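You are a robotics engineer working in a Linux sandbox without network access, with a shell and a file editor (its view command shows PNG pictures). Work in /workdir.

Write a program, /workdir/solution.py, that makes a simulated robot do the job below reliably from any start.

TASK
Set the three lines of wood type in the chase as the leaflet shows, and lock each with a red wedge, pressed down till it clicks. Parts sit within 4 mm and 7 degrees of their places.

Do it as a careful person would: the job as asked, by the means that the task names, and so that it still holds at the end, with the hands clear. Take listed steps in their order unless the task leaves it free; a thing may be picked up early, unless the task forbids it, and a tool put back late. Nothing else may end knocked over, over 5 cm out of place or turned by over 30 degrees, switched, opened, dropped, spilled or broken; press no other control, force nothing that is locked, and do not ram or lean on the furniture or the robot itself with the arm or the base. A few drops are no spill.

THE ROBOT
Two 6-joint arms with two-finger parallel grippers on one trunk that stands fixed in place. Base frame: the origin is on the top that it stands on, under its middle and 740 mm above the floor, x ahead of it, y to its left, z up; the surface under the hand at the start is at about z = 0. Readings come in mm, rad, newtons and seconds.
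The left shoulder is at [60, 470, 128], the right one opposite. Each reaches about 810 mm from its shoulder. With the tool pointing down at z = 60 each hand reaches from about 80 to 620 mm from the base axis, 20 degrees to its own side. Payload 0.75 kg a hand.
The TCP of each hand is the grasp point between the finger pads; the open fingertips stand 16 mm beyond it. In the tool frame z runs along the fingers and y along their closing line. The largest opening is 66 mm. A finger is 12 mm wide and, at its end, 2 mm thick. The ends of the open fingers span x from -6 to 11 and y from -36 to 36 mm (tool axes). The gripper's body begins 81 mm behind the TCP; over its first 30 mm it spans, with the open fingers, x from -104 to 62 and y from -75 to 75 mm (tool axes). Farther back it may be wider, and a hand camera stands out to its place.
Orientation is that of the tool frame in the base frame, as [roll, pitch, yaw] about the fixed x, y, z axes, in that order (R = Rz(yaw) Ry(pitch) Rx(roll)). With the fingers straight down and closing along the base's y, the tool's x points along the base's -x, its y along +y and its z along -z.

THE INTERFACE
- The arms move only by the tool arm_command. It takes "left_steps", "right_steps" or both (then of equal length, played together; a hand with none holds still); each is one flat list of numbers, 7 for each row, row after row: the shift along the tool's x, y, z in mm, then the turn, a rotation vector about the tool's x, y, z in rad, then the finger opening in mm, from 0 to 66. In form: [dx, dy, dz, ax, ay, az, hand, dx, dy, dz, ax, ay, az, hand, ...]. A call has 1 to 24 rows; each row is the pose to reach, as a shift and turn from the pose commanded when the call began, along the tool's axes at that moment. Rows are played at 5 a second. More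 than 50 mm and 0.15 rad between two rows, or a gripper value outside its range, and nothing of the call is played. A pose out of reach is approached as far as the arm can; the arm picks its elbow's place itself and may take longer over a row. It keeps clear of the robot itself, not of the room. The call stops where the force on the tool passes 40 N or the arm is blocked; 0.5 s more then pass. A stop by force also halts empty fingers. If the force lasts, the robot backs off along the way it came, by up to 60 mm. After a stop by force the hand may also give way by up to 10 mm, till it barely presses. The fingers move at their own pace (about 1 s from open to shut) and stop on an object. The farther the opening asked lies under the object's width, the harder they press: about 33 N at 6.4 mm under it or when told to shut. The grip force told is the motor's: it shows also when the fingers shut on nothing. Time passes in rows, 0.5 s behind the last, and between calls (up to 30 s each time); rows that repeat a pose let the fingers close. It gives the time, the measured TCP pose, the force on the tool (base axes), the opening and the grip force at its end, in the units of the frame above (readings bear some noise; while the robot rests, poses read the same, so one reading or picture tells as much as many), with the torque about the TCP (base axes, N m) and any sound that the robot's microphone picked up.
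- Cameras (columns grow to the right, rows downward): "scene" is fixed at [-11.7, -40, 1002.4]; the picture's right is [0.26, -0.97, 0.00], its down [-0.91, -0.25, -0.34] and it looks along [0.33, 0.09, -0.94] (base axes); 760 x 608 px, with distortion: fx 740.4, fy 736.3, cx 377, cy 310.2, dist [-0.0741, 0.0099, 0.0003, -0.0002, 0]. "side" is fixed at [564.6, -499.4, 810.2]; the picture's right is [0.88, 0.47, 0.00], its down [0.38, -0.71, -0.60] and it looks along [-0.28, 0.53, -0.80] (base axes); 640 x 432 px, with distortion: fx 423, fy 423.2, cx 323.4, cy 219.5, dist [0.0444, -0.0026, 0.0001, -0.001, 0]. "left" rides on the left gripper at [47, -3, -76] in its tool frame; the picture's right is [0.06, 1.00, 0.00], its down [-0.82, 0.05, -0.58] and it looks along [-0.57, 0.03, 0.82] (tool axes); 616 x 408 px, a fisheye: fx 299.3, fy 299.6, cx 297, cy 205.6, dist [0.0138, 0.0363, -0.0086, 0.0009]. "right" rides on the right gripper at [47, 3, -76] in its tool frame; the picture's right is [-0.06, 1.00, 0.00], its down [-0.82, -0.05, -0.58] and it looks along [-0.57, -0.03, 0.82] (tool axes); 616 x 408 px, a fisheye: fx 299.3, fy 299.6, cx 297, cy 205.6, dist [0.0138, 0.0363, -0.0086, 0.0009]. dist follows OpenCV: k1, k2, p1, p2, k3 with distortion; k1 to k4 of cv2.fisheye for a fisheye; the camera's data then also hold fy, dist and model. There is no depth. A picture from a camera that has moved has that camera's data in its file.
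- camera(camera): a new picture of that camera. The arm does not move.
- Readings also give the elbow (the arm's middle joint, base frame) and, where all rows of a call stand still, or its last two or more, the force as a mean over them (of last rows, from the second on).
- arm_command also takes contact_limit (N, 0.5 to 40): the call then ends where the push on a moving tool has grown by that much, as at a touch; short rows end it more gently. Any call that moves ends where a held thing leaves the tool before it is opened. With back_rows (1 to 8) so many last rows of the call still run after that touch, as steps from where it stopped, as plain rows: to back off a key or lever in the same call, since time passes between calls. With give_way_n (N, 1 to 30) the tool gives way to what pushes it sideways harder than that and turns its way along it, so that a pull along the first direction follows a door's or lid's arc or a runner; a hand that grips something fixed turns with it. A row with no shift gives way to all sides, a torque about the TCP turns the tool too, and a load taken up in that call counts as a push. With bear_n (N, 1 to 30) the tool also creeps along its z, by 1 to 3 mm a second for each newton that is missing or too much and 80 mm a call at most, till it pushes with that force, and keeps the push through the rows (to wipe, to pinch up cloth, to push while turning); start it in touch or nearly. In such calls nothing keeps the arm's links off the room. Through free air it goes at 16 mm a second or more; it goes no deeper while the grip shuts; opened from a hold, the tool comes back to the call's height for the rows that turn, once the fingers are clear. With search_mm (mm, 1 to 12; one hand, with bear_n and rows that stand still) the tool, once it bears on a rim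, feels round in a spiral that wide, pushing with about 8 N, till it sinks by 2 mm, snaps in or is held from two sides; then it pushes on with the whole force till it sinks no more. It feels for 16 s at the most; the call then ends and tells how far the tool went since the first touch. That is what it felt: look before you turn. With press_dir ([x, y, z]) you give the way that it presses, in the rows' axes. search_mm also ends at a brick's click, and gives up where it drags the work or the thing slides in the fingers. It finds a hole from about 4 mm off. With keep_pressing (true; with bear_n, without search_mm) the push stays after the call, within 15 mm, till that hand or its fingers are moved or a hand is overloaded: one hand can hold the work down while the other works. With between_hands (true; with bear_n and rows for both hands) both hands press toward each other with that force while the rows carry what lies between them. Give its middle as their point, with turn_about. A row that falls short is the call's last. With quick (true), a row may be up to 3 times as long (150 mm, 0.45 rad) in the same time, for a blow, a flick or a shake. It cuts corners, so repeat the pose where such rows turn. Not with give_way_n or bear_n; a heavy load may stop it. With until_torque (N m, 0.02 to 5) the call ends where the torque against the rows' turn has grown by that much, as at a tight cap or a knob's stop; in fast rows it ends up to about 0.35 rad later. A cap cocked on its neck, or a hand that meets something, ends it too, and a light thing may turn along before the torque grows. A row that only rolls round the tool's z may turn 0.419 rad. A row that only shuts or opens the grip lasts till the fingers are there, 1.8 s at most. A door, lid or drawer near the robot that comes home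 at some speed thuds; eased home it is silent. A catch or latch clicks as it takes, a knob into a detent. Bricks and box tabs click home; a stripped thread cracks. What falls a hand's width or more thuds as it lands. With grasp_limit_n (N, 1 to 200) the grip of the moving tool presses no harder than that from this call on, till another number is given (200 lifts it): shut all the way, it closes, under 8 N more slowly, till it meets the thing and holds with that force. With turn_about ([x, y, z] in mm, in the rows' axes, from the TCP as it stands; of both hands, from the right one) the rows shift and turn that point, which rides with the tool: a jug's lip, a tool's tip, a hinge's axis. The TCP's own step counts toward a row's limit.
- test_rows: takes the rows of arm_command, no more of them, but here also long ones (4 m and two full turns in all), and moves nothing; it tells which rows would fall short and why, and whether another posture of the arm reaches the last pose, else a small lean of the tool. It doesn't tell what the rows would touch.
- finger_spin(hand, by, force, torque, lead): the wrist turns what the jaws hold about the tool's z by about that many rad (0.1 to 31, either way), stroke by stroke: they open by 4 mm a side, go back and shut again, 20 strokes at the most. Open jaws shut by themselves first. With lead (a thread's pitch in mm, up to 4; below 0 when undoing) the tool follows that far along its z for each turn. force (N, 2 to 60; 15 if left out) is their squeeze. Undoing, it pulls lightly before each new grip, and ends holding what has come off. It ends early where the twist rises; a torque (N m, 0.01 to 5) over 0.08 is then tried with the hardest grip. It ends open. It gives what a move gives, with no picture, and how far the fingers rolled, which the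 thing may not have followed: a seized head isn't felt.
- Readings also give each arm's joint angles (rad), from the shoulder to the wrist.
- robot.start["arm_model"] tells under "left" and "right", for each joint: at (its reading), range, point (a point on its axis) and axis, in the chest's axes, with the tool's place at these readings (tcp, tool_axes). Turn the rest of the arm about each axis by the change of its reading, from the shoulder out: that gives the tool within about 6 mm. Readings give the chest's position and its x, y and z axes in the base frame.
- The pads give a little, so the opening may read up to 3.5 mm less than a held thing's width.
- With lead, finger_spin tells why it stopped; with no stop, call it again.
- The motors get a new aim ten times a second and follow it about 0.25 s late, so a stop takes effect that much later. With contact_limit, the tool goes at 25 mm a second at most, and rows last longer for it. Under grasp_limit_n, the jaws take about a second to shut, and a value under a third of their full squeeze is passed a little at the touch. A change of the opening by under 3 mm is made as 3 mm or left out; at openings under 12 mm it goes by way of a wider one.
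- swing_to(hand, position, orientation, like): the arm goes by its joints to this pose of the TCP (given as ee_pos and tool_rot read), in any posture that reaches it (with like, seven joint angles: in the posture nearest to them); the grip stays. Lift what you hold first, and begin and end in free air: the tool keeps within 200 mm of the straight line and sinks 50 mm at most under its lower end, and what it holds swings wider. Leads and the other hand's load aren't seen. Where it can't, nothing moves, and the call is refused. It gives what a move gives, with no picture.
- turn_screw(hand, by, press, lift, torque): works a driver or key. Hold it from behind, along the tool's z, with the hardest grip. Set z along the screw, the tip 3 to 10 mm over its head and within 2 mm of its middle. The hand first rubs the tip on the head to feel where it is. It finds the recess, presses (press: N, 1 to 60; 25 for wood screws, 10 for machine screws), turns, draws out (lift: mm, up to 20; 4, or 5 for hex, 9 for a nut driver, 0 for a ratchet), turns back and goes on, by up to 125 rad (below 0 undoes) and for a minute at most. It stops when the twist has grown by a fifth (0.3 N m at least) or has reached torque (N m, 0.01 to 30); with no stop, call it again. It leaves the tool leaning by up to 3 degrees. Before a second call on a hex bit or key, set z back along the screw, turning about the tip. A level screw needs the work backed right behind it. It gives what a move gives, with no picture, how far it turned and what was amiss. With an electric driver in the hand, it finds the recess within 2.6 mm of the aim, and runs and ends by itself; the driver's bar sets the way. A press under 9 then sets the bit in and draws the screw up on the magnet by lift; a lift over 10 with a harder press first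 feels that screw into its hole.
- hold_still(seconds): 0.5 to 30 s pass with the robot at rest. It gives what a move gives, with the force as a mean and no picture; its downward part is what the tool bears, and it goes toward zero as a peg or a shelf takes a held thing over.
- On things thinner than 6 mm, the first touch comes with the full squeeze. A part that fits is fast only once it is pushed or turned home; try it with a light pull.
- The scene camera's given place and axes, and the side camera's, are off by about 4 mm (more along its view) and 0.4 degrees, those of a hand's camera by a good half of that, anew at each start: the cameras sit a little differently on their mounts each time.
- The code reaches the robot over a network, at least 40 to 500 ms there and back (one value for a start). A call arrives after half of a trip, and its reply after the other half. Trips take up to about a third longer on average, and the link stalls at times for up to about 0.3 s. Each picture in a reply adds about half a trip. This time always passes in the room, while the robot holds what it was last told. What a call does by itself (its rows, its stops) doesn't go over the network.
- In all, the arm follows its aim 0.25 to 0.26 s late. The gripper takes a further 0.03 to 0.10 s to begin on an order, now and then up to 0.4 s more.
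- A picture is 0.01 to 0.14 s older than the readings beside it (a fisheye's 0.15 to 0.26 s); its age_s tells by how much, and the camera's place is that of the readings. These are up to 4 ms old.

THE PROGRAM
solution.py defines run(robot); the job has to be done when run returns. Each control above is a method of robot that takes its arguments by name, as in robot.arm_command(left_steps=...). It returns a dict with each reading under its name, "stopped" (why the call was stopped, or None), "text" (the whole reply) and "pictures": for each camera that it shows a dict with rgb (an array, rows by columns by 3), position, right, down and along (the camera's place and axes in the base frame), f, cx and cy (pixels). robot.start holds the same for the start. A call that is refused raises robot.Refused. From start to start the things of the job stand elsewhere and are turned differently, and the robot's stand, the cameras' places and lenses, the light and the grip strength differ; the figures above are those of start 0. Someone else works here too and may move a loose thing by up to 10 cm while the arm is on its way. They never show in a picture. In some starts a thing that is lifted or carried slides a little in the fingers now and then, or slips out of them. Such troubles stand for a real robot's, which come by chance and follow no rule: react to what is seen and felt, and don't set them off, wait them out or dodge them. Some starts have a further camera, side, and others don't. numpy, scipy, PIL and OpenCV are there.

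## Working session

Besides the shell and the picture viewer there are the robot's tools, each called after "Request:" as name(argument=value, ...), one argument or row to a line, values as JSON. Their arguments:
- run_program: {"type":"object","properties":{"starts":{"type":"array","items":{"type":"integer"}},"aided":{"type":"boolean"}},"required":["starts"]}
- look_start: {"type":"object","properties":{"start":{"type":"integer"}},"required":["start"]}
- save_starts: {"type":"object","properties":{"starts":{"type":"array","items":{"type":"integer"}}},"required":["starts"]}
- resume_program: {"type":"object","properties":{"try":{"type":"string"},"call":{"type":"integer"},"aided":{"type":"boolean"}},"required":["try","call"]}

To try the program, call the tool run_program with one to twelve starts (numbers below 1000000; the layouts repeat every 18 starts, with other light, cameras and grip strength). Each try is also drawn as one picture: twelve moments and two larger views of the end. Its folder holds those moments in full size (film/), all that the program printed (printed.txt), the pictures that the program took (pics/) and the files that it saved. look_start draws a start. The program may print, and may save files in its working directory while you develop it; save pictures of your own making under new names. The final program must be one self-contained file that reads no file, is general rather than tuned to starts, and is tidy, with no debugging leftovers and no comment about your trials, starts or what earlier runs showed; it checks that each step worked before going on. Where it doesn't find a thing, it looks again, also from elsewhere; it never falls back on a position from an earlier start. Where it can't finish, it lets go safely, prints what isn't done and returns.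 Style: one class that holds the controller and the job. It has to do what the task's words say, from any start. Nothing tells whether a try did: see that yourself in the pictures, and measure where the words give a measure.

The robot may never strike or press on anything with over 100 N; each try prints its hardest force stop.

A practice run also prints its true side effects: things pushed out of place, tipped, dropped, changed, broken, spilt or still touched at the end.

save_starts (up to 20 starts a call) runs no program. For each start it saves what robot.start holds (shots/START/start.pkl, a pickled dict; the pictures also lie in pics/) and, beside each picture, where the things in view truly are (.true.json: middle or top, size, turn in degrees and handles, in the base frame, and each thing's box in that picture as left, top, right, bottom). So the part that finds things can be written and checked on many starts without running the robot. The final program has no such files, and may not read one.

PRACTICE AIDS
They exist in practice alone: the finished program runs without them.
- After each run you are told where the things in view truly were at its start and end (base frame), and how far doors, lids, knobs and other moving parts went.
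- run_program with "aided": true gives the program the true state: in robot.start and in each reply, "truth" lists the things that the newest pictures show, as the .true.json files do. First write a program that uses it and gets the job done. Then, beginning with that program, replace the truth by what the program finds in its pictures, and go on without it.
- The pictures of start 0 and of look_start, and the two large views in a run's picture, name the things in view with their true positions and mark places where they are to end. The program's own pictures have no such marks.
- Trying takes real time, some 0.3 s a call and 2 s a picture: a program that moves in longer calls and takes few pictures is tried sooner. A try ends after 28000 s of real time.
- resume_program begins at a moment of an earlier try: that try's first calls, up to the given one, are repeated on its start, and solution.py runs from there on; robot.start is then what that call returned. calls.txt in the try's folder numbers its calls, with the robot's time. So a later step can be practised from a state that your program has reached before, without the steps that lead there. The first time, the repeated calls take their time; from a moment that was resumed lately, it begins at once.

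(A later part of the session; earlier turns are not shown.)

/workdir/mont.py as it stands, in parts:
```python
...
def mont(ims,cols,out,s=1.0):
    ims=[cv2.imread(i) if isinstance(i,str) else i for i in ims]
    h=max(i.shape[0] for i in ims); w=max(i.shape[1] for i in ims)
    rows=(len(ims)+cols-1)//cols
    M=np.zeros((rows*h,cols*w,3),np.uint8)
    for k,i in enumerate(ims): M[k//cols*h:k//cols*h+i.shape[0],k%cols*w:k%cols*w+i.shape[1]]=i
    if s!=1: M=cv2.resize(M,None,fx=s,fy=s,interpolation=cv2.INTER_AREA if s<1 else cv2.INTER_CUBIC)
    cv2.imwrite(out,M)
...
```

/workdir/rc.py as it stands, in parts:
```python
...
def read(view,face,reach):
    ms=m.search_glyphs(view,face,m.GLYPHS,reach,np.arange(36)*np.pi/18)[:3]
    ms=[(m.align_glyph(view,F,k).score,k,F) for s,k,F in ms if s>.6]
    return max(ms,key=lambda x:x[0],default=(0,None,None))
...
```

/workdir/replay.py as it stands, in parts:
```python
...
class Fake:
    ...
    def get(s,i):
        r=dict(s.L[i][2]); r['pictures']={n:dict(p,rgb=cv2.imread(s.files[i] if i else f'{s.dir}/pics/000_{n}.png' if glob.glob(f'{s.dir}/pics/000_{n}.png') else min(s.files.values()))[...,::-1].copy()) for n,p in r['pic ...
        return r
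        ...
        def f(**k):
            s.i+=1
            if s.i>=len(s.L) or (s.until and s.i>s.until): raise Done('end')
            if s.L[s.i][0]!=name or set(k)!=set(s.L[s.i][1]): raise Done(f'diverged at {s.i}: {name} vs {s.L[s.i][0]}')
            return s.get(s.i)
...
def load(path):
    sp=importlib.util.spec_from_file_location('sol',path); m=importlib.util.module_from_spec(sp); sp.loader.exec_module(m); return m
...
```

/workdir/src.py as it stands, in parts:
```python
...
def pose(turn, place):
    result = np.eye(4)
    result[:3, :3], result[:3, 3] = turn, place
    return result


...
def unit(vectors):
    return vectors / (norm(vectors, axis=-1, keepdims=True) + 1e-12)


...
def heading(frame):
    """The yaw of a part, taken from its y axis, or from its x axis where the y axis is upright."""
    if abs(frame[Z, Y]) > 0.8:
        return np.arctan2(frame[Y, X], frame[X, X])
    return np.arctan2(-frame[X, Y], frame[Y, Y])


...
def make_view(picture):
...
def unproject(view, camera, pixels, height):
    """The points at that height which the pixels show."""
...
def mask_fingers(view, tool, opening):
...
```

```bash
cd /workdir && cat ck2.py ff.py replay.py fake.py; ls tmp/ck | head -30; ls runs | grep -E "^017|^020"
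```

```text
"""python3 ck2.py RUN [until]: replays with the run's own code and saves only the looks"""
import sys,pickle
from replay import play
def main(run,until):
    LOOKS=[]
    def prep(m):
        h=m.Typesetter.look
        def look(self,arm,*a,**k):
            v=h(self,arm,*a,**k)
            LOOKS.append(dict(n=m.DEV.n,arm=arm.name,width=arm.width,tool=self.between(arm.camera,arm.tool),eye=self.place(arm.camera),chase=self.between(arm.camera,self.chase),chase_seen=self.chase.sighted,
                parts=[dict(kind=p.kind,F=self.between(arm.camera,p),sighted=p.sighted,expected=p.expected,held=p is arm.held,inchase=p.parent is self.chase,tracked=p.tracked) for p in self.parts]))
            return v
        m.Typesetter.look=look
    play(run,until,True,True,prep); pickle.dump(LOOKS,open(f'tmp/looks/{run}.pkl','wb'))
main(sys.argv[1],int(sys.argv[2]) if len(sys.argv)>2 else None)
"""python3 ff.py RUN KIND a-b : find_fallen of the current code on the logged looks"""
import sys,pickle,time,numpy as np,types
from numpy.linalg import inv,norm
from replay import Fake,load
m=load('/workdir/solution.py'); run,kind,rng=sys.argv[1:4]; a,b=map(int,rng.split('-')); f=Fake(run)
for L in pickle.load(open(f'tmp/looks/{run}.pkl','rb')):
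    if not a<=L['n']<=b: continue
    v=m.make_view(f.get(L['n'])['pictures'][L['arm']]); m.mask_fingers(v,L['tool'],L['width']); job=m.Typesetter(m._Rec(f)); eye=L['eye']
    cam=job.add_body(eye,np.zeros(6)); job.chase.base=eye@L['chase']
    for p in L['parts']:
        if p['kind']==kind and not p['inchase'] and len(sys.argv)>4 and norm((eye@p['F'])[:2,3]-eval(sys.argv[4]))<40: continue
        job.add_part(p['kind'],eye@p['F'],np.zeros(6)).sighted=p['sighted']
    n=len(job.parts); t=time.time(); rf=m.read_fallen; S=[]
    def g(*a): r=rf(*a); S.append(round(r[0],2)); return r
    m.read_fallen=g; job.find_fallen(v,cam,kind); m.read_fallen=rf
    print(L['n'],'%.1fs'%(time.time()-t),len(S),sorted(S)[-2:],*[(job.place(p)[:3,3],job.place(p)[:3,2]*10,job.place(p)[:3,1]*10) for p in job.parts[n:]])
"""python3 replay.py RUN [own] : replays a logged run through solution.py (own: the run's own copy)"""
import sys, pickle, glob, cv2, numpy as np, importlib.util
class Done(BaseException): pass
def picfiles(d):
    lines=[l.split() for l in open(d+'/calls.txt') if l[0].isdigit()]; off=len(lines)-len(pickle.load(open(d+'/log.pkl','rb')))+1
    calls=[int(l[0])-off for l in lines if l[-1]=='camera' and int(l[0])>off]
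    fs=sorted((f for f in glob.glob(d+'/pics/*.png') if '/000_' not in f),key=lambda f:int(f.split('/')[-1].split('_')[0]))
    return dict(zip(calls[::-1],fs[::-1]))
class Fake:
    replay=1
    class Refused(Exception): pass
    def __init__(s,run,until=None):
        s.dir=glob.glob(f'/workdir/runs/{run}*')[0]; s.L=pickle.load(open(s.dir+'/log.pkl','rb')); s.i=0; s.files=picfiles(s.dir); s.start=s.get(0); s.until=until
    def get(s,i):
        r=dict(s.L[i][2]); r['pictures']={n:dict(p,rgb=cv2.imread(s.files[i] if i else f'{s.dir}/pics/000_{n}.png' if glob.glob(f'{s.dir}/pics/000_{n}.png') else min(s.files.values()))[...,::-1].copy()) for n,p in r['pictures'].items()}
        return r
    def __getattr__(s,name):
        def f(**k):
            s.i+=1
            if s.i>=len(s.L) or (s.until and s.i>s.until): raise Done('end')
            if s.L[s.i][0]!=name or set(k)!=set(s.L[s.i][1]): raise Done(f'diverged at {s.i}: {name} vs {s.L[s.i][0]}')
            return s.get(s.i)
        return f
def load(path):
    sp=importlib.util.spec_from_file_location('sol',path); m=importlib.util.module_from_spec(sp); sp.loader.exec_module(m); return m
def play(run,until=None,own=True,quiet=True,prep=None):
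    f=Fake(run,until); m=load(f.dir+'/solution.py' if own else '/workdir/solution.py')
    m.DEV.echo=not quiet
    if quiet and not hasattr(m.DEV,'lines'): m.say=lambda *a:None
    if prep: prep(m)
    try: m.run(f)
    except Done as e: print(e)
    return m,m.DEV.job,f
if __name__=='__main__':
    play(sys.argv[1],own=len(sys.argv)>2,quiet=False)
# crude kinematic stand-in to catch plain bugs before a real run: ideal arm, pictures from the start
import pickle,sys,numpy as np
from replay import load
m=load('/workdir/solution.py'); from scipy.spatial.transform import Rotation as R
S=pickle.load(open('shots/3/start.pkl','rb'))
class F:
    replay=1; start=S
    class Refused(Exception): pass
    def __init__(s): s.C={h:m.Typesetter.read_pose(S,h) for h in('left','right')}; s.M={h:np.linalg.inv(s.C[h])@m.make_view(S['pictures'][h]).stated for h in s.C}; s.w={'left':66,'right':66}
    def arm_command(s,**k):
        for h in s.C:
            if h+'_steps' in k: r=np.reshape(k[h+'_steps'],(-1,7)); s.C[h]=s.C[h]@m.nudge(r[-1,:6]); s.w[h]=r[-1,6]
        o={'stopped':None,'text':'time','time':0}
        for h in s.C: o.update({h+'_ee_pos':s.C[h][:3,3],h+'_tool_rot':R.from_matrix(s.C[h][:3,:3]).as_euler('xyz'),h+'_gripper_width':s.w[h],h+'_ft_force':[0,0,0]})
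        return o
    def camera(s,camera):
        p=dict(S['pictures'][camera])
        if camera in s.C: T=s.C[camera]@s.M[camera]; p.update(position=T[:3,3],right=T[:3,0],down=T[:3,1],along=T[:3,2])
        return {'pictures':{camera:p}}
m.run(F())
008_start2_102.pkl
008_start2_120.pkl
008_start2_141.pkl
008_start2_160.pkl
008_start2_177.pkl
008_start2_195.pkl
008_start2_212.pkl
008_start2_229.pkl
008_start2_245.pkl
008_start2_261.pkl
008_start2_278.pkl
008_start2_297.pkl
008_start2_313.pkl
008_start2_332.pkl
008_start2_350.pkl
008_start2_355.pkl
008_start2_69.pkl
008_start2_86.pkl
008_start3_102.pkl
008_start3_105.pkl
008_start3_121.pkl
008_start3_138.pkl
008_start3_157.pkl
008_start3_175.pkl
008_start3_189.pkl
008_start3_207.pkl
008_start3_225.pkl
008_start3_243.pkl
008_start3_259.pkl
008_start3_275.pkl
017_start128
017_start129
017_start149
020_start150
020_start151
020_start153
020_start157
```

```bash
cd /workdir && ls tmp/looks; (timeout 550 python3 ck2.py 020_start150 320 > tmp/o1.txt 2>&1 & timeout 550 python3 ck2.py 020_start157 472 > tmp/o2.txt 2>&1; wait); tail -n 2 tmp/o1.txt tmp/o2.txt; grep -E "FAULT|lost|fallen" runs/017_start1*/dev.txt | cut -c1-150
```

```text
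014_start114.pkl
014_start115.pkl
014_start116.pkl
014_start118.pkl
014_start119.pkl
014_start120.pkl
015_start117.pkl
015_start121.pkl
015_start122.pkl
015_start124.pkl
015_start125.pkl
015_start131.pkl
017_start128.pkl
017_start149.pkl
==> tmp/o1.txt <==
end

==> tmp/o2.txt <==
end
runs/017_start128/dev.txt:[100 238s]   FAULT drop E
runs/017_start128/dev.txt:[102 246s]   lost [281.  79.  67.]
runs/017_start128/dev.txt:[130 322s]   fallen E [321.1  92.   14. ] [1. 0. 0.] E [329.   90.   18.3]
runs/017_start128/dev.txt:[208 518s]   FAULT chase R
runs/017_start128/dev.txt:[247 603s]   FAULT drop flower
runs/017_start128/dev.txt:[248 607s]   lost [ 377. -195.   71.]
runs/017_start128/dev.txt:[280 669s]   FAULT tray flower
runs/017_start128/dev.txt:[321 766s]   FAULT slide flower
runs/017_start128/dev.txt:[356 844s]   FAULT drop flower
runs/017_start128/dev.txt:[357 847s]   lost [205. 258.  47.]
runs/017_start128/dev.txt:[398 939s]   FAULT chase flower
runs/017_start128/dev.txt:[456 1088s]   FAULT drop flower
runs/017_start128/dev.txt:[526 1272s]   FAULT slide flower
runs/017_start128/dev.txt:[561 1358s]   FAULT drop flower
runs/017_start128/dev.txt:[563 1365s]   lost [207. -29.  73.]
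runs/017_start129/dev.txt:[102 231s]   FAULT drop E
runs/017_start129/dev.txt:[104 239s]   lost [ 445. -103.   54.]
runs/017_start129/dev.txt:[107 243s]   fallen E [ 446.2 -102.2   36. ] [-0.  0.  1.] E [ 445.8 -103.1   18.1]
runs/017_start129/dev.txt:[147 320s]   FAULT chase R
runs/017_start129/dev.txt:[191 415s]   FAULT drop flower
runs/017_start129/dev.txt:[192 420s]   lost [ 338. -212.   80.]
runs/017_start129/dev.txt:[233 524s]   fallen flower [ 304.  -282.5   18. ] [-0.  1.  0.] flower [ 306.7 -273.6   20.7]
runs/017_start129/dev.txt:[252 566s]   FAULT tray flower
runs/017_start129/dev.txt:[286 636s]   FAULT slide G
runs/017_start129/dev.txt:[320 703s]   lost [ 280. -433.   17.]
runs/017_start129/dev.txt:[324 712s]   FAULT drop U
runs/017_start129/dev.txt:[325 717s]   lost [ 329. -404.   78.]
runs/017_start129/dev.txt:[367 800s]   lost [ 320. -361.   18.]
runs/017_start129/dev.txt:[371 810s]   FAULT chase C
runs/017_start129/dev.txt:[436 942s]   FAULT drop A
runs/017_start129/dev.txt:[438 950s]   lost [344. -65.  67.]
runs/017_start129/dev.txt:[443 963s]   fallen A [341.2 -65.2  36. ] [-0. -0.  1.] A [342.6 -65.3  16.5]
runs/017_start129/dev.txt:[484 1047s]   lost [ 379. -471.   12.]
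runs/017_start129/dev.txt:[513 1117s]   lost [ 426. -227.   15.]
runs/017_start129/dev.txt:[526 1162s]   FAULT slide wedge
runs/017_start129/dev.txt:[568 1263s]   FAULT drop wedge
runs/017_start129/dev.txt:[570 1270s]   lost [309. 236.  68.]
runs/017_start129/dev.txt:[615 1374s]   FAULT chase wedge
runs/017_start149/dev.txt:[104 263s]   FAULT drop E
runs/017_start149/dev.txt:[106 270s]   lost [ 366. -201.   72.]
runs/017_start149/dev.txt:[130 335s]   fallen E [ 358.7 -207.    14. ] [-1. -0.  0.] E [ 361.2 -212.8   19.4]
runs/017_start149/dev.txt:[165 408s]   FAULT chase R
runs/017_start149/dev.txt:[208 514s]   FAULT drop leaf
runs/017_start149/dev.txt:[209 520s]   lost [ 401. -110.   60.]
runs/017_start149/dev.txt:[212 524s]   fallen leaf [ 400.1 -109.2   36. ] [ 0. -0.  1.] leaf [ 400.3 -108.9   20. ]
runs/017_start149/dev.txt:[232 568s]   FAULT tray flower
runs/017_start149/dev.txt:[270 648s]   FAULT slide L
runs/017_start149/dev.txt:[304 719s]   lost [ 511. -265.   17.]
runs/017_start149/dev.txt:[311 740s]   FAULT drop U
runs/017_start149/dev.txt:[313 748s]   lost [ 426. -186.   71.]
runs/017_start149/dev.txt:[326 780s]   fallen U [ 469.7 -112.    14. ] [1. 0. 0.] U [ 481.4 -108.8   12.6]
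runs/017_start149/dev.txt:[358 851s]   lost [ 435. -246.   23.]
runs/017_start149/dev.txt:[422 1037s]   FAULT chase E
runs/017_start149/dev.txt:[441 1084s]   lost [ 529. -376.   17.]
runs/017_start149/dev.txt:[484 1184s]   FAULT drop E
runs/017_start149/dev.txt:[486 1191s]   lost [349.  -2.  69.]
runs/017_start149/dev.txt:[512 1265s]   fallen E [ 362.3 -204.4   14. ] [-1. -0.  0.] wedge [390.5  99.6  12.3]
runs/017_start149/dev.txt:[517 1281s]   fallen E [ 360.  -209.6   14. ] [-1.  0.  0.] wedge [390.5  99.6  12.3]
```

```bash
cd /workdir && cat > bl.py <<'E'
import sys,pickle,time,numpy as np,cv2
from numpy.linalg import inv,norm
from replay import Fake,load
m=load('/workdir/src.py'); from types import SimpleNamespace as Record
raster,project,sample,spin,shift,is_blind,is_wood,Z=m.raster,m.project,m.sample,m.spin,m.shift,m.is_blind,m.is_wood,2
def search_outline(view, plane, size, reach, angles):
    """Matches a plain wooden rectangle round a pose. Gives the score and the pose."""
    (width, height), best = np.round(size).astype(int), (0.0, plane)
    margin = max(width, height) // 2 + 2
    grid = raster(*[2 * (reach + margin) + 1] * 2, 1)
    for angle in angles:
        turned = plane @ spin(Z, angle)
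        pixels = project(view, turned, grid)
        colours = cv2.GaussianBlur(sample(view.image, pixels), (0, 0), 0.8)
        dy, dx = np.gradient(np.log(colours + 10), axis=(0, 1))
        across, along = (np.sqrt(norm(cv2.blur(slope, window), axis=2)) for slope, window in ((dx, (1, height - 4)), (dy, (width - 4, 1))))
        sides = [np.roll(across, side * (width // 2), 1) for side in (-1, 1)] + [np.roll(along, side * (height // 2), 0) for side in (-1, 1)]
        flaws = norm(np.dstack([dx, dy]), axis=2) + ~is_wood(colours) + is_blind(view, pixels)
        scores = (np.min(sides, 0) + np.mean(sides, 0)) / 2 - np.sqrt(abs(cv2.blur(flaws, (width - 7, height - 7))))
        _, score, _, (column, row) = cv2.minMaxLoc(scores[margin:-margin, margin:-margin])
        if score > best[0]:
            best = score, turned @ shift(column - reach, reach - row, 0)
    return best
if __name__=='__main__':
    run,rng=sys.argv[1:3]; a,b=map(int,rng.split('-')); f=Fake(run); size=eval(sys.argv[3]) if len(sys.argv)>3 else (22,30); z=float(sys.argv[4]) if len(sys.argv)>4 else 28
    for L in pickle.load(open(f'tmp/looks/{run}.pkl','rb')):
        if not a<=L['n']<=b: continue
        v=m.make_view(f.get(L['n'])['pictures'][L['arm']]); m.mask_fingers(v,L['tool'],L['width']); eye=L['eye']; t=time.time()
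        c=m.unproject(v,eye,[v.centre-(0,90)],z)[0]
        s,F=search_outline(v,inv(eye)@shift(*c),size,110,np.arange(30)*np.pi/30); F=eye@F
        print(L['n'],'%.1fs'%(time.time()-t),'eye z %.0f'%eye[2,3],c[:2].round(),'score %.3f'%s,F[:2,3].round(1),round(np.degrees(m.heading(F))), 'steep %.2f'%m.unit(eye[:3,3]-F[:3,3])[2])
E
python3 bl.py 020_start150 240-320; echo; python3 bl.py 020_start157 420-472 "(22,30)" 22
```

```text
243 0.3s eye z 127 [282.  65.] score 0.129 [305.7 168.3] 66 steep 0.62
245 0.3s eye z 110 [275.  66.] score 0.206 [297.2 166.4] 6 steep 0.57
252 0.3s eye z 124 [281.  68.] score 0.236 [264.   66.3] 0 steep 0.92
257 0.3s eye z 132 [431. 369.] score 0.114 [402.4 366.7] 0 steep 0.92
263 0.3s eye z 252 [415. 248.] score 0.301 [400.7 329.6] 30 steep 0.83
265 0.3s eye z 247 [487. 247.] score 0.093 [352.1 279.1] 36 steep 0.83
267 0.2s eye z 254 [359. 237.] score 0.303 [399.5 329.6] 36 steep 0.80
269 0.2s eye z 255 [415. 327.] score 0.363 [401.9 331.5] 30 steep 0.95
271 0.2s eye z 255 [415. 165.] score 0.122 [264.9 192.2] 126 steep 0.83
273 0.3s eye z 182 [306. 191.] score 0.064 [374.5 186.7] 0 steep 0.80
275 0.3s eye z 182 [372. 119.] score 0.252 [266.3 170.1] 90 steep 0.74
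279 0.3s eye z 180 [512. 242.] score 0.142 [474.5 274.5] 48 steep 0.87
281 0.2s eye z 183 [447. 316.] score 0.144 [406.9 337.8] 24 steep 0.94
284 0.3s eye z 184 [304. 201.] score 0.057 [388.9 284.8] 0 steep 0.68
287 0.3s eye z 181 [427. 111.] score 0.121 [336.4 189.2] 72 steep 0.68
291 0.3s eye z 181 [485. 292.] score 0.131 [403.1 285.2] 30 steep 0.78
293 0.3s eye z 182 [391. 321.] score 0.344 [400.9 338.1] 30 steep 0.97
295 0.3s eye z 182 [310. 314.] score 0.312 [394.7 335.7] 24 steep 0.75
298 0.3s eye z 181 [311. 116.] score 0.116 [354.6 194.1] 84 steep 0.74
302 0.3s eye z 178 [512. 184.] score 0.151 [372.1 230. ] 120 steep 0.62
304 0.3s eye z 182 [508. 319.] score 0.128 [408.9 337.6] 12 steep 0.80
307 0.3s eye z 184 [275. 250.] score 0.156 [353.8 341.9] 168 steep 0.68
310 0.3s eye z 181 [375.  81.] score 0.187 [362.9 190.2] 90 steep 0.69
314 0.3s eye z 181 [517. 240.] score 0.098 [474.8 256.5] 30 steep 0.90
316 0.3s eye z 182 [444. 352.] score 0.213 [405.8 340.5] 36 steep 0.92
318 0.3s eye z 133 [363. 219.] score 0.099 [269.6 224.1] 18 steep 0.73

421 0.3s eye z 131 [331. -20.] score 0.081 [ 385.5 -116. ] 0 steep 0.72
426 0.3s eye z 133 [432.  31.] score 0.185 [405.4  -6.4] 174 steep 0.81
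428 0.3s eye z 260 [403.  23.] score 0.256 [429.9  26.9] 30 steep 1.00
431 0.3s eye z 235 [516.   2.] score 0.189 [430.2  27.1] 30 steep 0.92
433 0.3s eye z 254 [376.   4.] score 0.188 [430.1  26.8] 30 steep 0.91
435 0.3s eye z 255 [446.  84.] score 0.170 [429.7  26.9] 30 steep 0.89
438 0.3s eye z 235 [448. -24.] score 0.239 [430.2  26.5] 30 steep 0.78
441 0.3s eye z 181 [329.  61.] score 0.223 [305.9  24.1] 54 steep 0.94
444 0.3s eye z 182 [400. 127.] score 0.177 [429.9  27.4] 30 steep 0.72
447 0.3s eye z 181 [325.   5.] score 0.254 [305.8  26.4] 54 steep 0.96
449 0.3s eye z 135 [420.  16.] score 0.215 [430.1  26.9] 30 steep 0.91
451 0.3s eye z 183 [353.  99.] score 0.228 [430.4  27.5] 30 steep 0.71
453 0.3s eye z 183 [327. 120.] score 0.293 [315. 183.] 90 steep 0.93
456 0.3s eye z 216 [339. -67.] score 0.207 [304.3  27.3] 54 steep 0.87
459 0.3s eye z 181 [459. 131.] score 0.186 [430.5  28.3] 30 steep 0.72
462 0.3s eye z 183 [295.  57.] score 0.208 [428.9  27.4] 30 steep 0.65
467 0.3s eye z 181 [ 401. -107.] score 0.280 [429.4  26.2] 30 steep 0.66
471 0.3s eye z 184 [404. 129.] score 0.179 [429.4  27.4] 30 steep 0.73
```

```bash
cd /workdir && sed -i 's/+ ~is_wood(colours) + is_blind(view, pixels)/+ (~is_wood(colours) | (colours[..., 0] > 1.7 * colours[..., 1]) | is_blind(view, pixels))/' bl.py && cat >> bl.py <<'E'
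        im=v.image[...,::-1].astype(np.uint8).copy(); P=project(v,inv(eye)@F,np.array([(1,1,0),(1,-1,0),(-1,-1,0),(-1,1,0)])*(*size,0)/2)
        cv2.polylines(im,[(P*16).astype(np.int32)],True,(0,255,0),1,cv2.LINE_AA,4); c=P.mean(0).astype(int); im=cv2.getRectSubPix(im,(110,110),tuple(map(float,c))); im=cv2.resize(im,None,fx=1.5,fy=1.5)
        cv2.putText(im,'%d %.2f'%(L['n'],s),(2,14),0,.5,(0,255,255),1); globals().setdefault('I',[]).append(im)
    from mont import mont; mont(I,8,'tmp/a.png')
E
python3 bl.py 020_start150 240-320 | cut -c1-100
```

```text
243 0.3s eye z 127 [282.  65.] score 0.129 [305.7 168.3] 66 steep 0.62
245 0.3s eye z 110 [275.  66.] score 0.206 [297.2 166.4] 6 steep 0.57
252 0.2s eye z 124 [281.  68.] score 0.236 [264.   66.3] 0 steep 0.92
257 0.3s eye z 132 [431. 369.] score 0.114 [402.4 366.7] 0 steep 0.92
263 0.3s eye z 252 [415. 248.] score 0.169 [351.8 278.5] 42 steep 0.91
265 0.3s eye z 247 [487. 247.] score 0.093 [352.1 279.1] 36 steep 0.83
267 0.3s eye z 254 [359. 237.] score 0.193 [350.6 278. ] 42 steep 0.92
269 0.3s eye z 255 [415. 327.] score 0.168 [351.4 278. ] 48 steep 0.99
271 0.3s eye z 255 [415. 165.] score 0.122 [264.9 192.2] 126 steep 0.83
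273 0.3s eye z 182 [306. 191.] score 0.064 [374.5 186.7] 0 steep 0.80
275 0.3s eye z 182 [372. 119.] score 0.252 [266.3 170.1] 90 steep 0.74
279 0.3s eye z 180 [512. 242.] score 0.142 [474.5 274.5] 48 steep 0.87
281 0.3s eye z 183 [447. 316.] score 0.125 [344.8 241.5] 174 steep 0.68
284 0.3s eye z 184 [304. 201.] score 0.057 [388.9 284.8] 0 steep 0.68
287 0.3s eye z 181 [427. 111.] score 0.121 [336.4 189.2] 72 steep 0.68
291 0.3s eye z 181 [485. 292.] score 0.131 [403.1 285.2] 30 steep 0.78
293 0.3s eye z 182 [391. 321.] score 0.144 [338.2 212.9] 0 steep 0.69
295 0.3s eye z 182 [310. 314.] score 0.125 [415.4 350.5] 0 steep 0.70
298 0.3s eye z 181 [311. 116.] score 0.116 [354.6 194.1] 84 steep 0.74
302 0.3s eye z 178 [512. 184.] score 0.151 [372.1 230. ] 120 steep 0.62
304 0.3s eye z 182 [508. 319.] score 0.098 [442.5 280. ] 66 steep 0.80
307 0.3s eye z 184 [275. 250.] score 0.156 [353.8 341.9] 168 steep 0.68
310 0.3s eye z 181 [375.  81.] score 0.187 [362.9 190.2] 90 steep 0.69
314 0.3s eye z 181 [517. 240.] score 0.098 [474.8 256.5] 30 steep 0.90
316 0.3s eye z 182 [444. 352.] score 0.171 [404. 276.] 30 steep 0.77
318 0.3s eye z 133 [363. 219.] score 0.099 [269.6 224.1] 18 steep 0.73
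```

View /workdir/tmp/a.png

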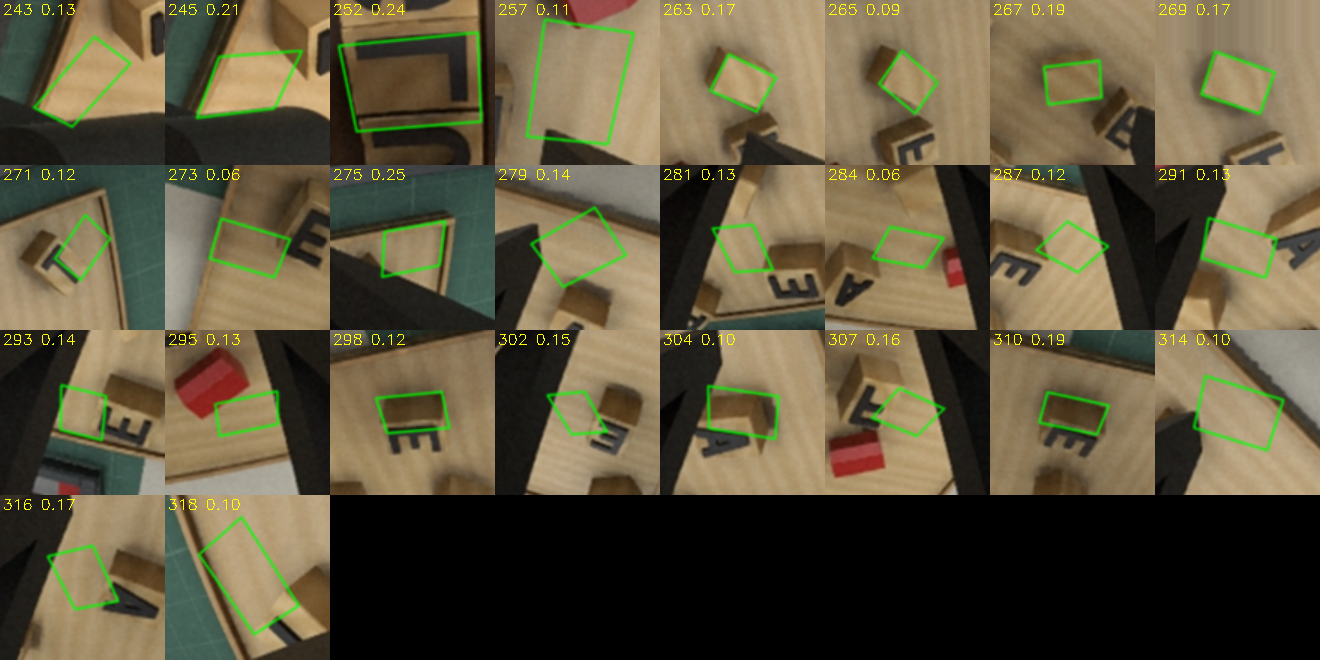

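```bash
cd /workdir && python3 - <<'E'
import re
s=open('bl.py').read()
a=s.index('        colours = cv2.GaussianBlur'); b=s.index('        _, score, _')
s=s[:a]+'''        colours, seen = sample(view.image, pixels), ~is_blind(view, pixels)
        dy, dx = norm(np.gradient(cv2.GaussianBlur(np.log(colours + 10), (0, 0), 0.8), axis=(0, 1)), axis=-1)
        across = cv2.blur(np.clip(dx - 2 * dy, 0, CAP) * seen / CAP, (1, height - 4))
        along = cv2.blur(np.clip(dy - 2 * dx, 0, CAP) * seen / CAP, (width - 4, 1))
        sides = [np.roll(edges, side * (span // 2), axis) for side in (-1, 1)
                 for edges, span, axis in ((across, width, 1), (along, height, 0))]
        plain = seen & is_wood(colours) & (colours[..., 0] < 1.7 * colours[..., 1]) & (dx + dy < PL)
        scores = (np.min(sides, 0) + np.mean(sides, 0)) / 2 * cv2.blur(np.float32(plain), (width - 7, height - 7)) ** 3
'''+s[b:]
s=s.replace("def search_outline","import os; CAP=float(os.environ.get('CAP',0.06)); PL=float(os.environ.get('PL',0.08))\ndef search_outline")
open('bl.py','w').write(s)
E
python3 bl.py 020_start157 420-472 "(22,30)" 22 | cut -c1-100;  python3 bl.py 020_start150 240-320 | cut -c1-100
```

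```text
421 0.2s eye z 131 [331. -20.] score 0.257 [ 379.8 -110.2] 78 steep 0.74
426 0.2s eye z 133 [432.  31.] score 0.498 [432.2  27.4] 30 steep 0.95
428 0.2s eye z 260 [403.  23.] score 0.818 [430.4  26. ] 30 steep 1.00
431 0.2s eye z 235 [516.   2.] score 0.624 [431.1  27.6] 30 steep 0.93
433 0.2s eye z 254 [376.   4.] score 0.827 [430.9  27.3] 30 steep 0.91
435 0.2s eye z 255 [446.  84.] score 0.625 [429.6  28.3] 24 steep 0.89
438 0.2s eye z 235 [448. -24.] score 0.880 [430.7  25.6] 30 steep 0.78
441 0.2s eye z 181 [329.  61.] score 0.867 [429.9  27.1] 30 steep 0.71
444 0.2s eye z 182 [400. 127.] score 0.608 [429.4  28.2] 30 steep 0.72
447 0.2s eye z 181 [325.   5.] score 0.668 [430.7  25.8] 30 steep 0.70
449 0.2s eye z 135 [420.  16.] score 0.863 [430.1  26.9] 30 steep 0.91
451 0.2s eye z 183 [353.  99.] score 0.833 [429.9  28.4] 30 steep 0.71
453 0.2s eye z 183 [327. 120.] score 0.250 [378. 143.] 0 steep 0.84
456 0.2s eye z 216 [339. -67.] score 0.260 [ 308.5 -116.8] 0 steep 0.97
459 0.2s eye z 181 [459. 131.] score 0.653 [431.   27.5] 30 steep 0.72
462 0.2s eye z 183 [295.  57.] score 0.815 [429.4  26.5] 30 steep 0.65
467 0.2s eye z 181 [ 401. -107.] score 0.879 [430.3  26.7] 30 steep 0.65
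471 0.2s eye z 184 [404. 129.] score 0.744 [431.2  28.4] 30 steep 0.73
243 0.2s eye z 127 [282.  65.] score 0.246 [301.3 166.7] 84 steep 0.63
245 0.2s eye z 110 [275.  66.] score 0.272 [296.5 167.5] 0 steep 0.57
252 0.2s eye z 124 [281.  68.] score 0.251 [300.7 169. ] 66 steep 0.62
257 0.2s eye z 132 [431. 369.] score 0.239 [403.4 365.7] 0 steep 0.92
263 0.2s eye z 252 [415. 248.] score 0.526 [351.2 277.6] 54 steep 0.91
265 0.2s eye z 247 [487. 247.] score 0.289 [352.1 279.1] 36 steep 0.83
267 0.2s eye z 254 [359. 237.] score 0.467 [351.3 277.2] 42 steep 0.92
269 0.2s eye z 255 [415. 327.] score 0.622 [351.6 278. ] 54 steep 0.99
271 0.2s eye z 255 [415. 165.] score 0.226 [453.3 180.5] 90 steep 0.90
273 0.2s eye z 182 [306. 191.] score 0.246 [373.5 185.7] 0 steep 0.80
275 0.2s eye z 182 [372. 119.] score 0.276 [442.4 173.1] 84 steep 0.76
279 0.3s eye z 180 [512. 242.] score 0.272 [478.6 202.4] 0 steep 0.84
281 0.3s eye z 183 [447. 316.] score 0.250 [455.1 211.3] 90 steep 0.71
284 0.3s eye z 184 [304. 201.] score 0.213 [433.2 284.8] 78 steep 0.61
287 0.3s eye z 181 [427. 111.] score 0.258 [453.3 172. ] 84 steep 0.81
291 0.3s eye z 181 [485. 292.] score 0.233 [373.9 252.2] 174 steep 0.69
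293 0.2s eye z 182 [391. 321.] score 0.278 [385.7 210.7] 96 steep 0.70
295 0.3s eye z 182 [310. 314.] score 0.305 [251.1 208.7] 6 steep 0.80
298 0.3s eye z 181 [311. 116.] score 0.260 [365.9 170.2] 96 steep 0.78
302 0.3s eye z 178 [512. 184.] score 0.257 [473.  190.8] 90 steep 0.87
304 0.2s eye z 182 [508. 319.] score 0.266 [474.  215.8] 0 steep 0.70
307 0.2s eye z 184 [275. 250.] score 0.325 [246.  197.2] 0 steep 0.96
310 0.2s eye z 181 [375.  81.] score 0.207 [389.9 171. ] 168 steep 0.74
314 0.2s eye z 181 [517. 240.] score 0.277 [477.5 204.2] 0 steep 0.83
316 0.2s eye z 182 [444. 352.] score 0.260 [452.2 402.3] 90 steep 0.99
318 0.2s eye z 133 [363. 219.] score 0.275 [445.8 204.7] 0 steep 0.74
```

View /workdir/tmp/a.png

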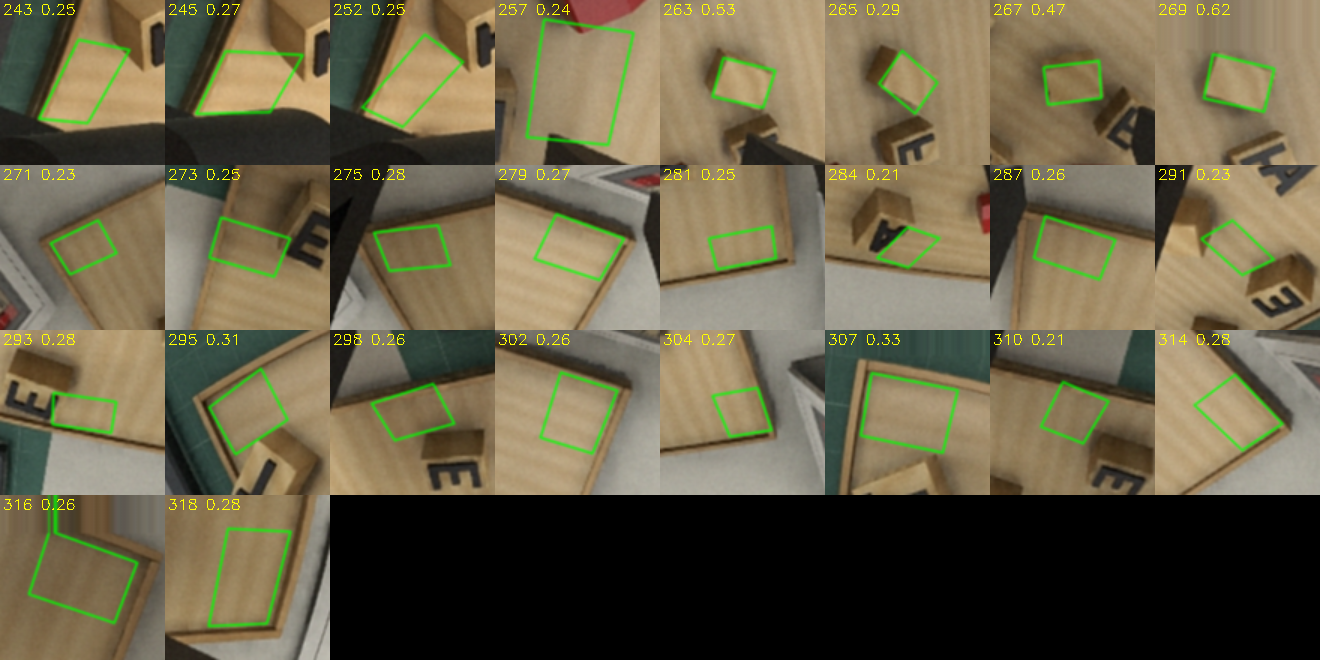

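```bash
cd /workdir && (for r in 014_start114 014_start116 015_start117 015_start122; do python3 bl.py $r 20-250 | awk -v r=$r '{for(i=1;i<=NF;i++) if($i=="score") print r,$1,$5,$(i+1),$NF}'; done > tmp/n1.txt & for r in 014_start118 014_start119 014_start120 015_start125; do python3 bl.py $r 20-250 | awk -v r=$r '{for(i=1;i<=NF;i++) if($i=="score") print r,$1,$5,$(i+1),$NF}'; done > tmp/n2.txt; wait); cat tmp/n1.txt tmp/n2.txt | wc -l; cat tmp/n1.txt tmp/n2.txt | sort -k4 -n -r | head -20; echo; cat tmp/n1.txt tmp/n2.txt | awk '$3>220' | sort -k4 -n -r | head -8;  python3 bl.py 017_start149 106-130 | cut -c1-100; python3 bl.py 017_start149 486-500 | cut -c1-100
```

```text
520
014_start114 139 116 0.948 0.74
015_start117 118 120 0.901 0.75
015_start125 191 122 0.888 0.77
014_start114 239 117 0.835 0.75
015_start117 198 123 0.772 0.76
014_start114 163 130 0.736 0.84
015_start117 222 136 0.646 0.84
015_start117 111 130 0.616 0.98
014_start114 220 132 0.537 0.71
014_start114 222 118 0.530 0.67
015_start117 173 136 0.482 0.71
014_start116 89 132 0.464 0.76
014_start114 166 128 0.449 0.68
014_start114 137 132 0.449 0.78
014_start118 65 251 0.446 0.95
015_start117 116 138 0.433 0.74
014_start118 109 132 0.431 0.71
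014_start116 169 110 0.427 0.51
014_start114 229 130 0.422 0.70
014_start114 89 127 0.420 0.82

014_start118 65 251 0.446 0.95
014_start118 59 258 0.419 0.97
014_start118 67 252 0.392 0.84
015_start117 52 262 0.372 0.77
015_start122 68 254 0.364 0.89
014_start120 67 254 0.356 0.92
015_start122 62 236 0.349 0.86
014_start120 69 255 0.343 0.93
109 0.3s eye z 256 [ 344. -184.] score 0.541 [ 361.6 -214.5] 120 steep 0.98
111 0.2s eye z 253 [ 414. -186.] score 0.615 [ 361.  -213.7] 120 steep 0.89
113 0.2s eye z 256 [ 273. -184.] score 0.316 [ 300.4 -264.6] 84 steep 0.97
115 0.2s eye z 254 [ 344. -105.] score 0.529 [ 362.2 -214.2] 114 steep 0.94
117 0.2s eye z 256 [ 356. -257.] score 0.809 [ 361.2 -212.1] 114 steep 0.89
120 0.2s eye z 184 [ 264. -234.] score 0.488 [ 360.4 -214.1] 108 steep 0.73
123 0.2s eye z 184 [ 334. -303.] score 0.849 [ 362.6 -211.8] 114 steep 0.73
126 0.2s eye z 184 [ 468. -230.] score 0.500 [ 360.3 -212.7] 120 steep 0.70
130 0.2s eye z 182 [333. -98.] score 0.382 [393.5 -57.5] 84 steep 0.90
491 0.2s eye z 236 [366.  21.] score 0.292 [264.9  70.3] 90 steep 0.79
493 0.2s eye z 236 [437.  22.] score 0.304 [385.   27.9] 6 steep 0.87
495 0.2s eye z 257 [298.  21.] score 0.293 [374.1  32.7] 174 steep 0.86
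499 0.2s eye z 259 [377.  81.] score 0.271 [378.7  51.1] 174 steep 0.94
```

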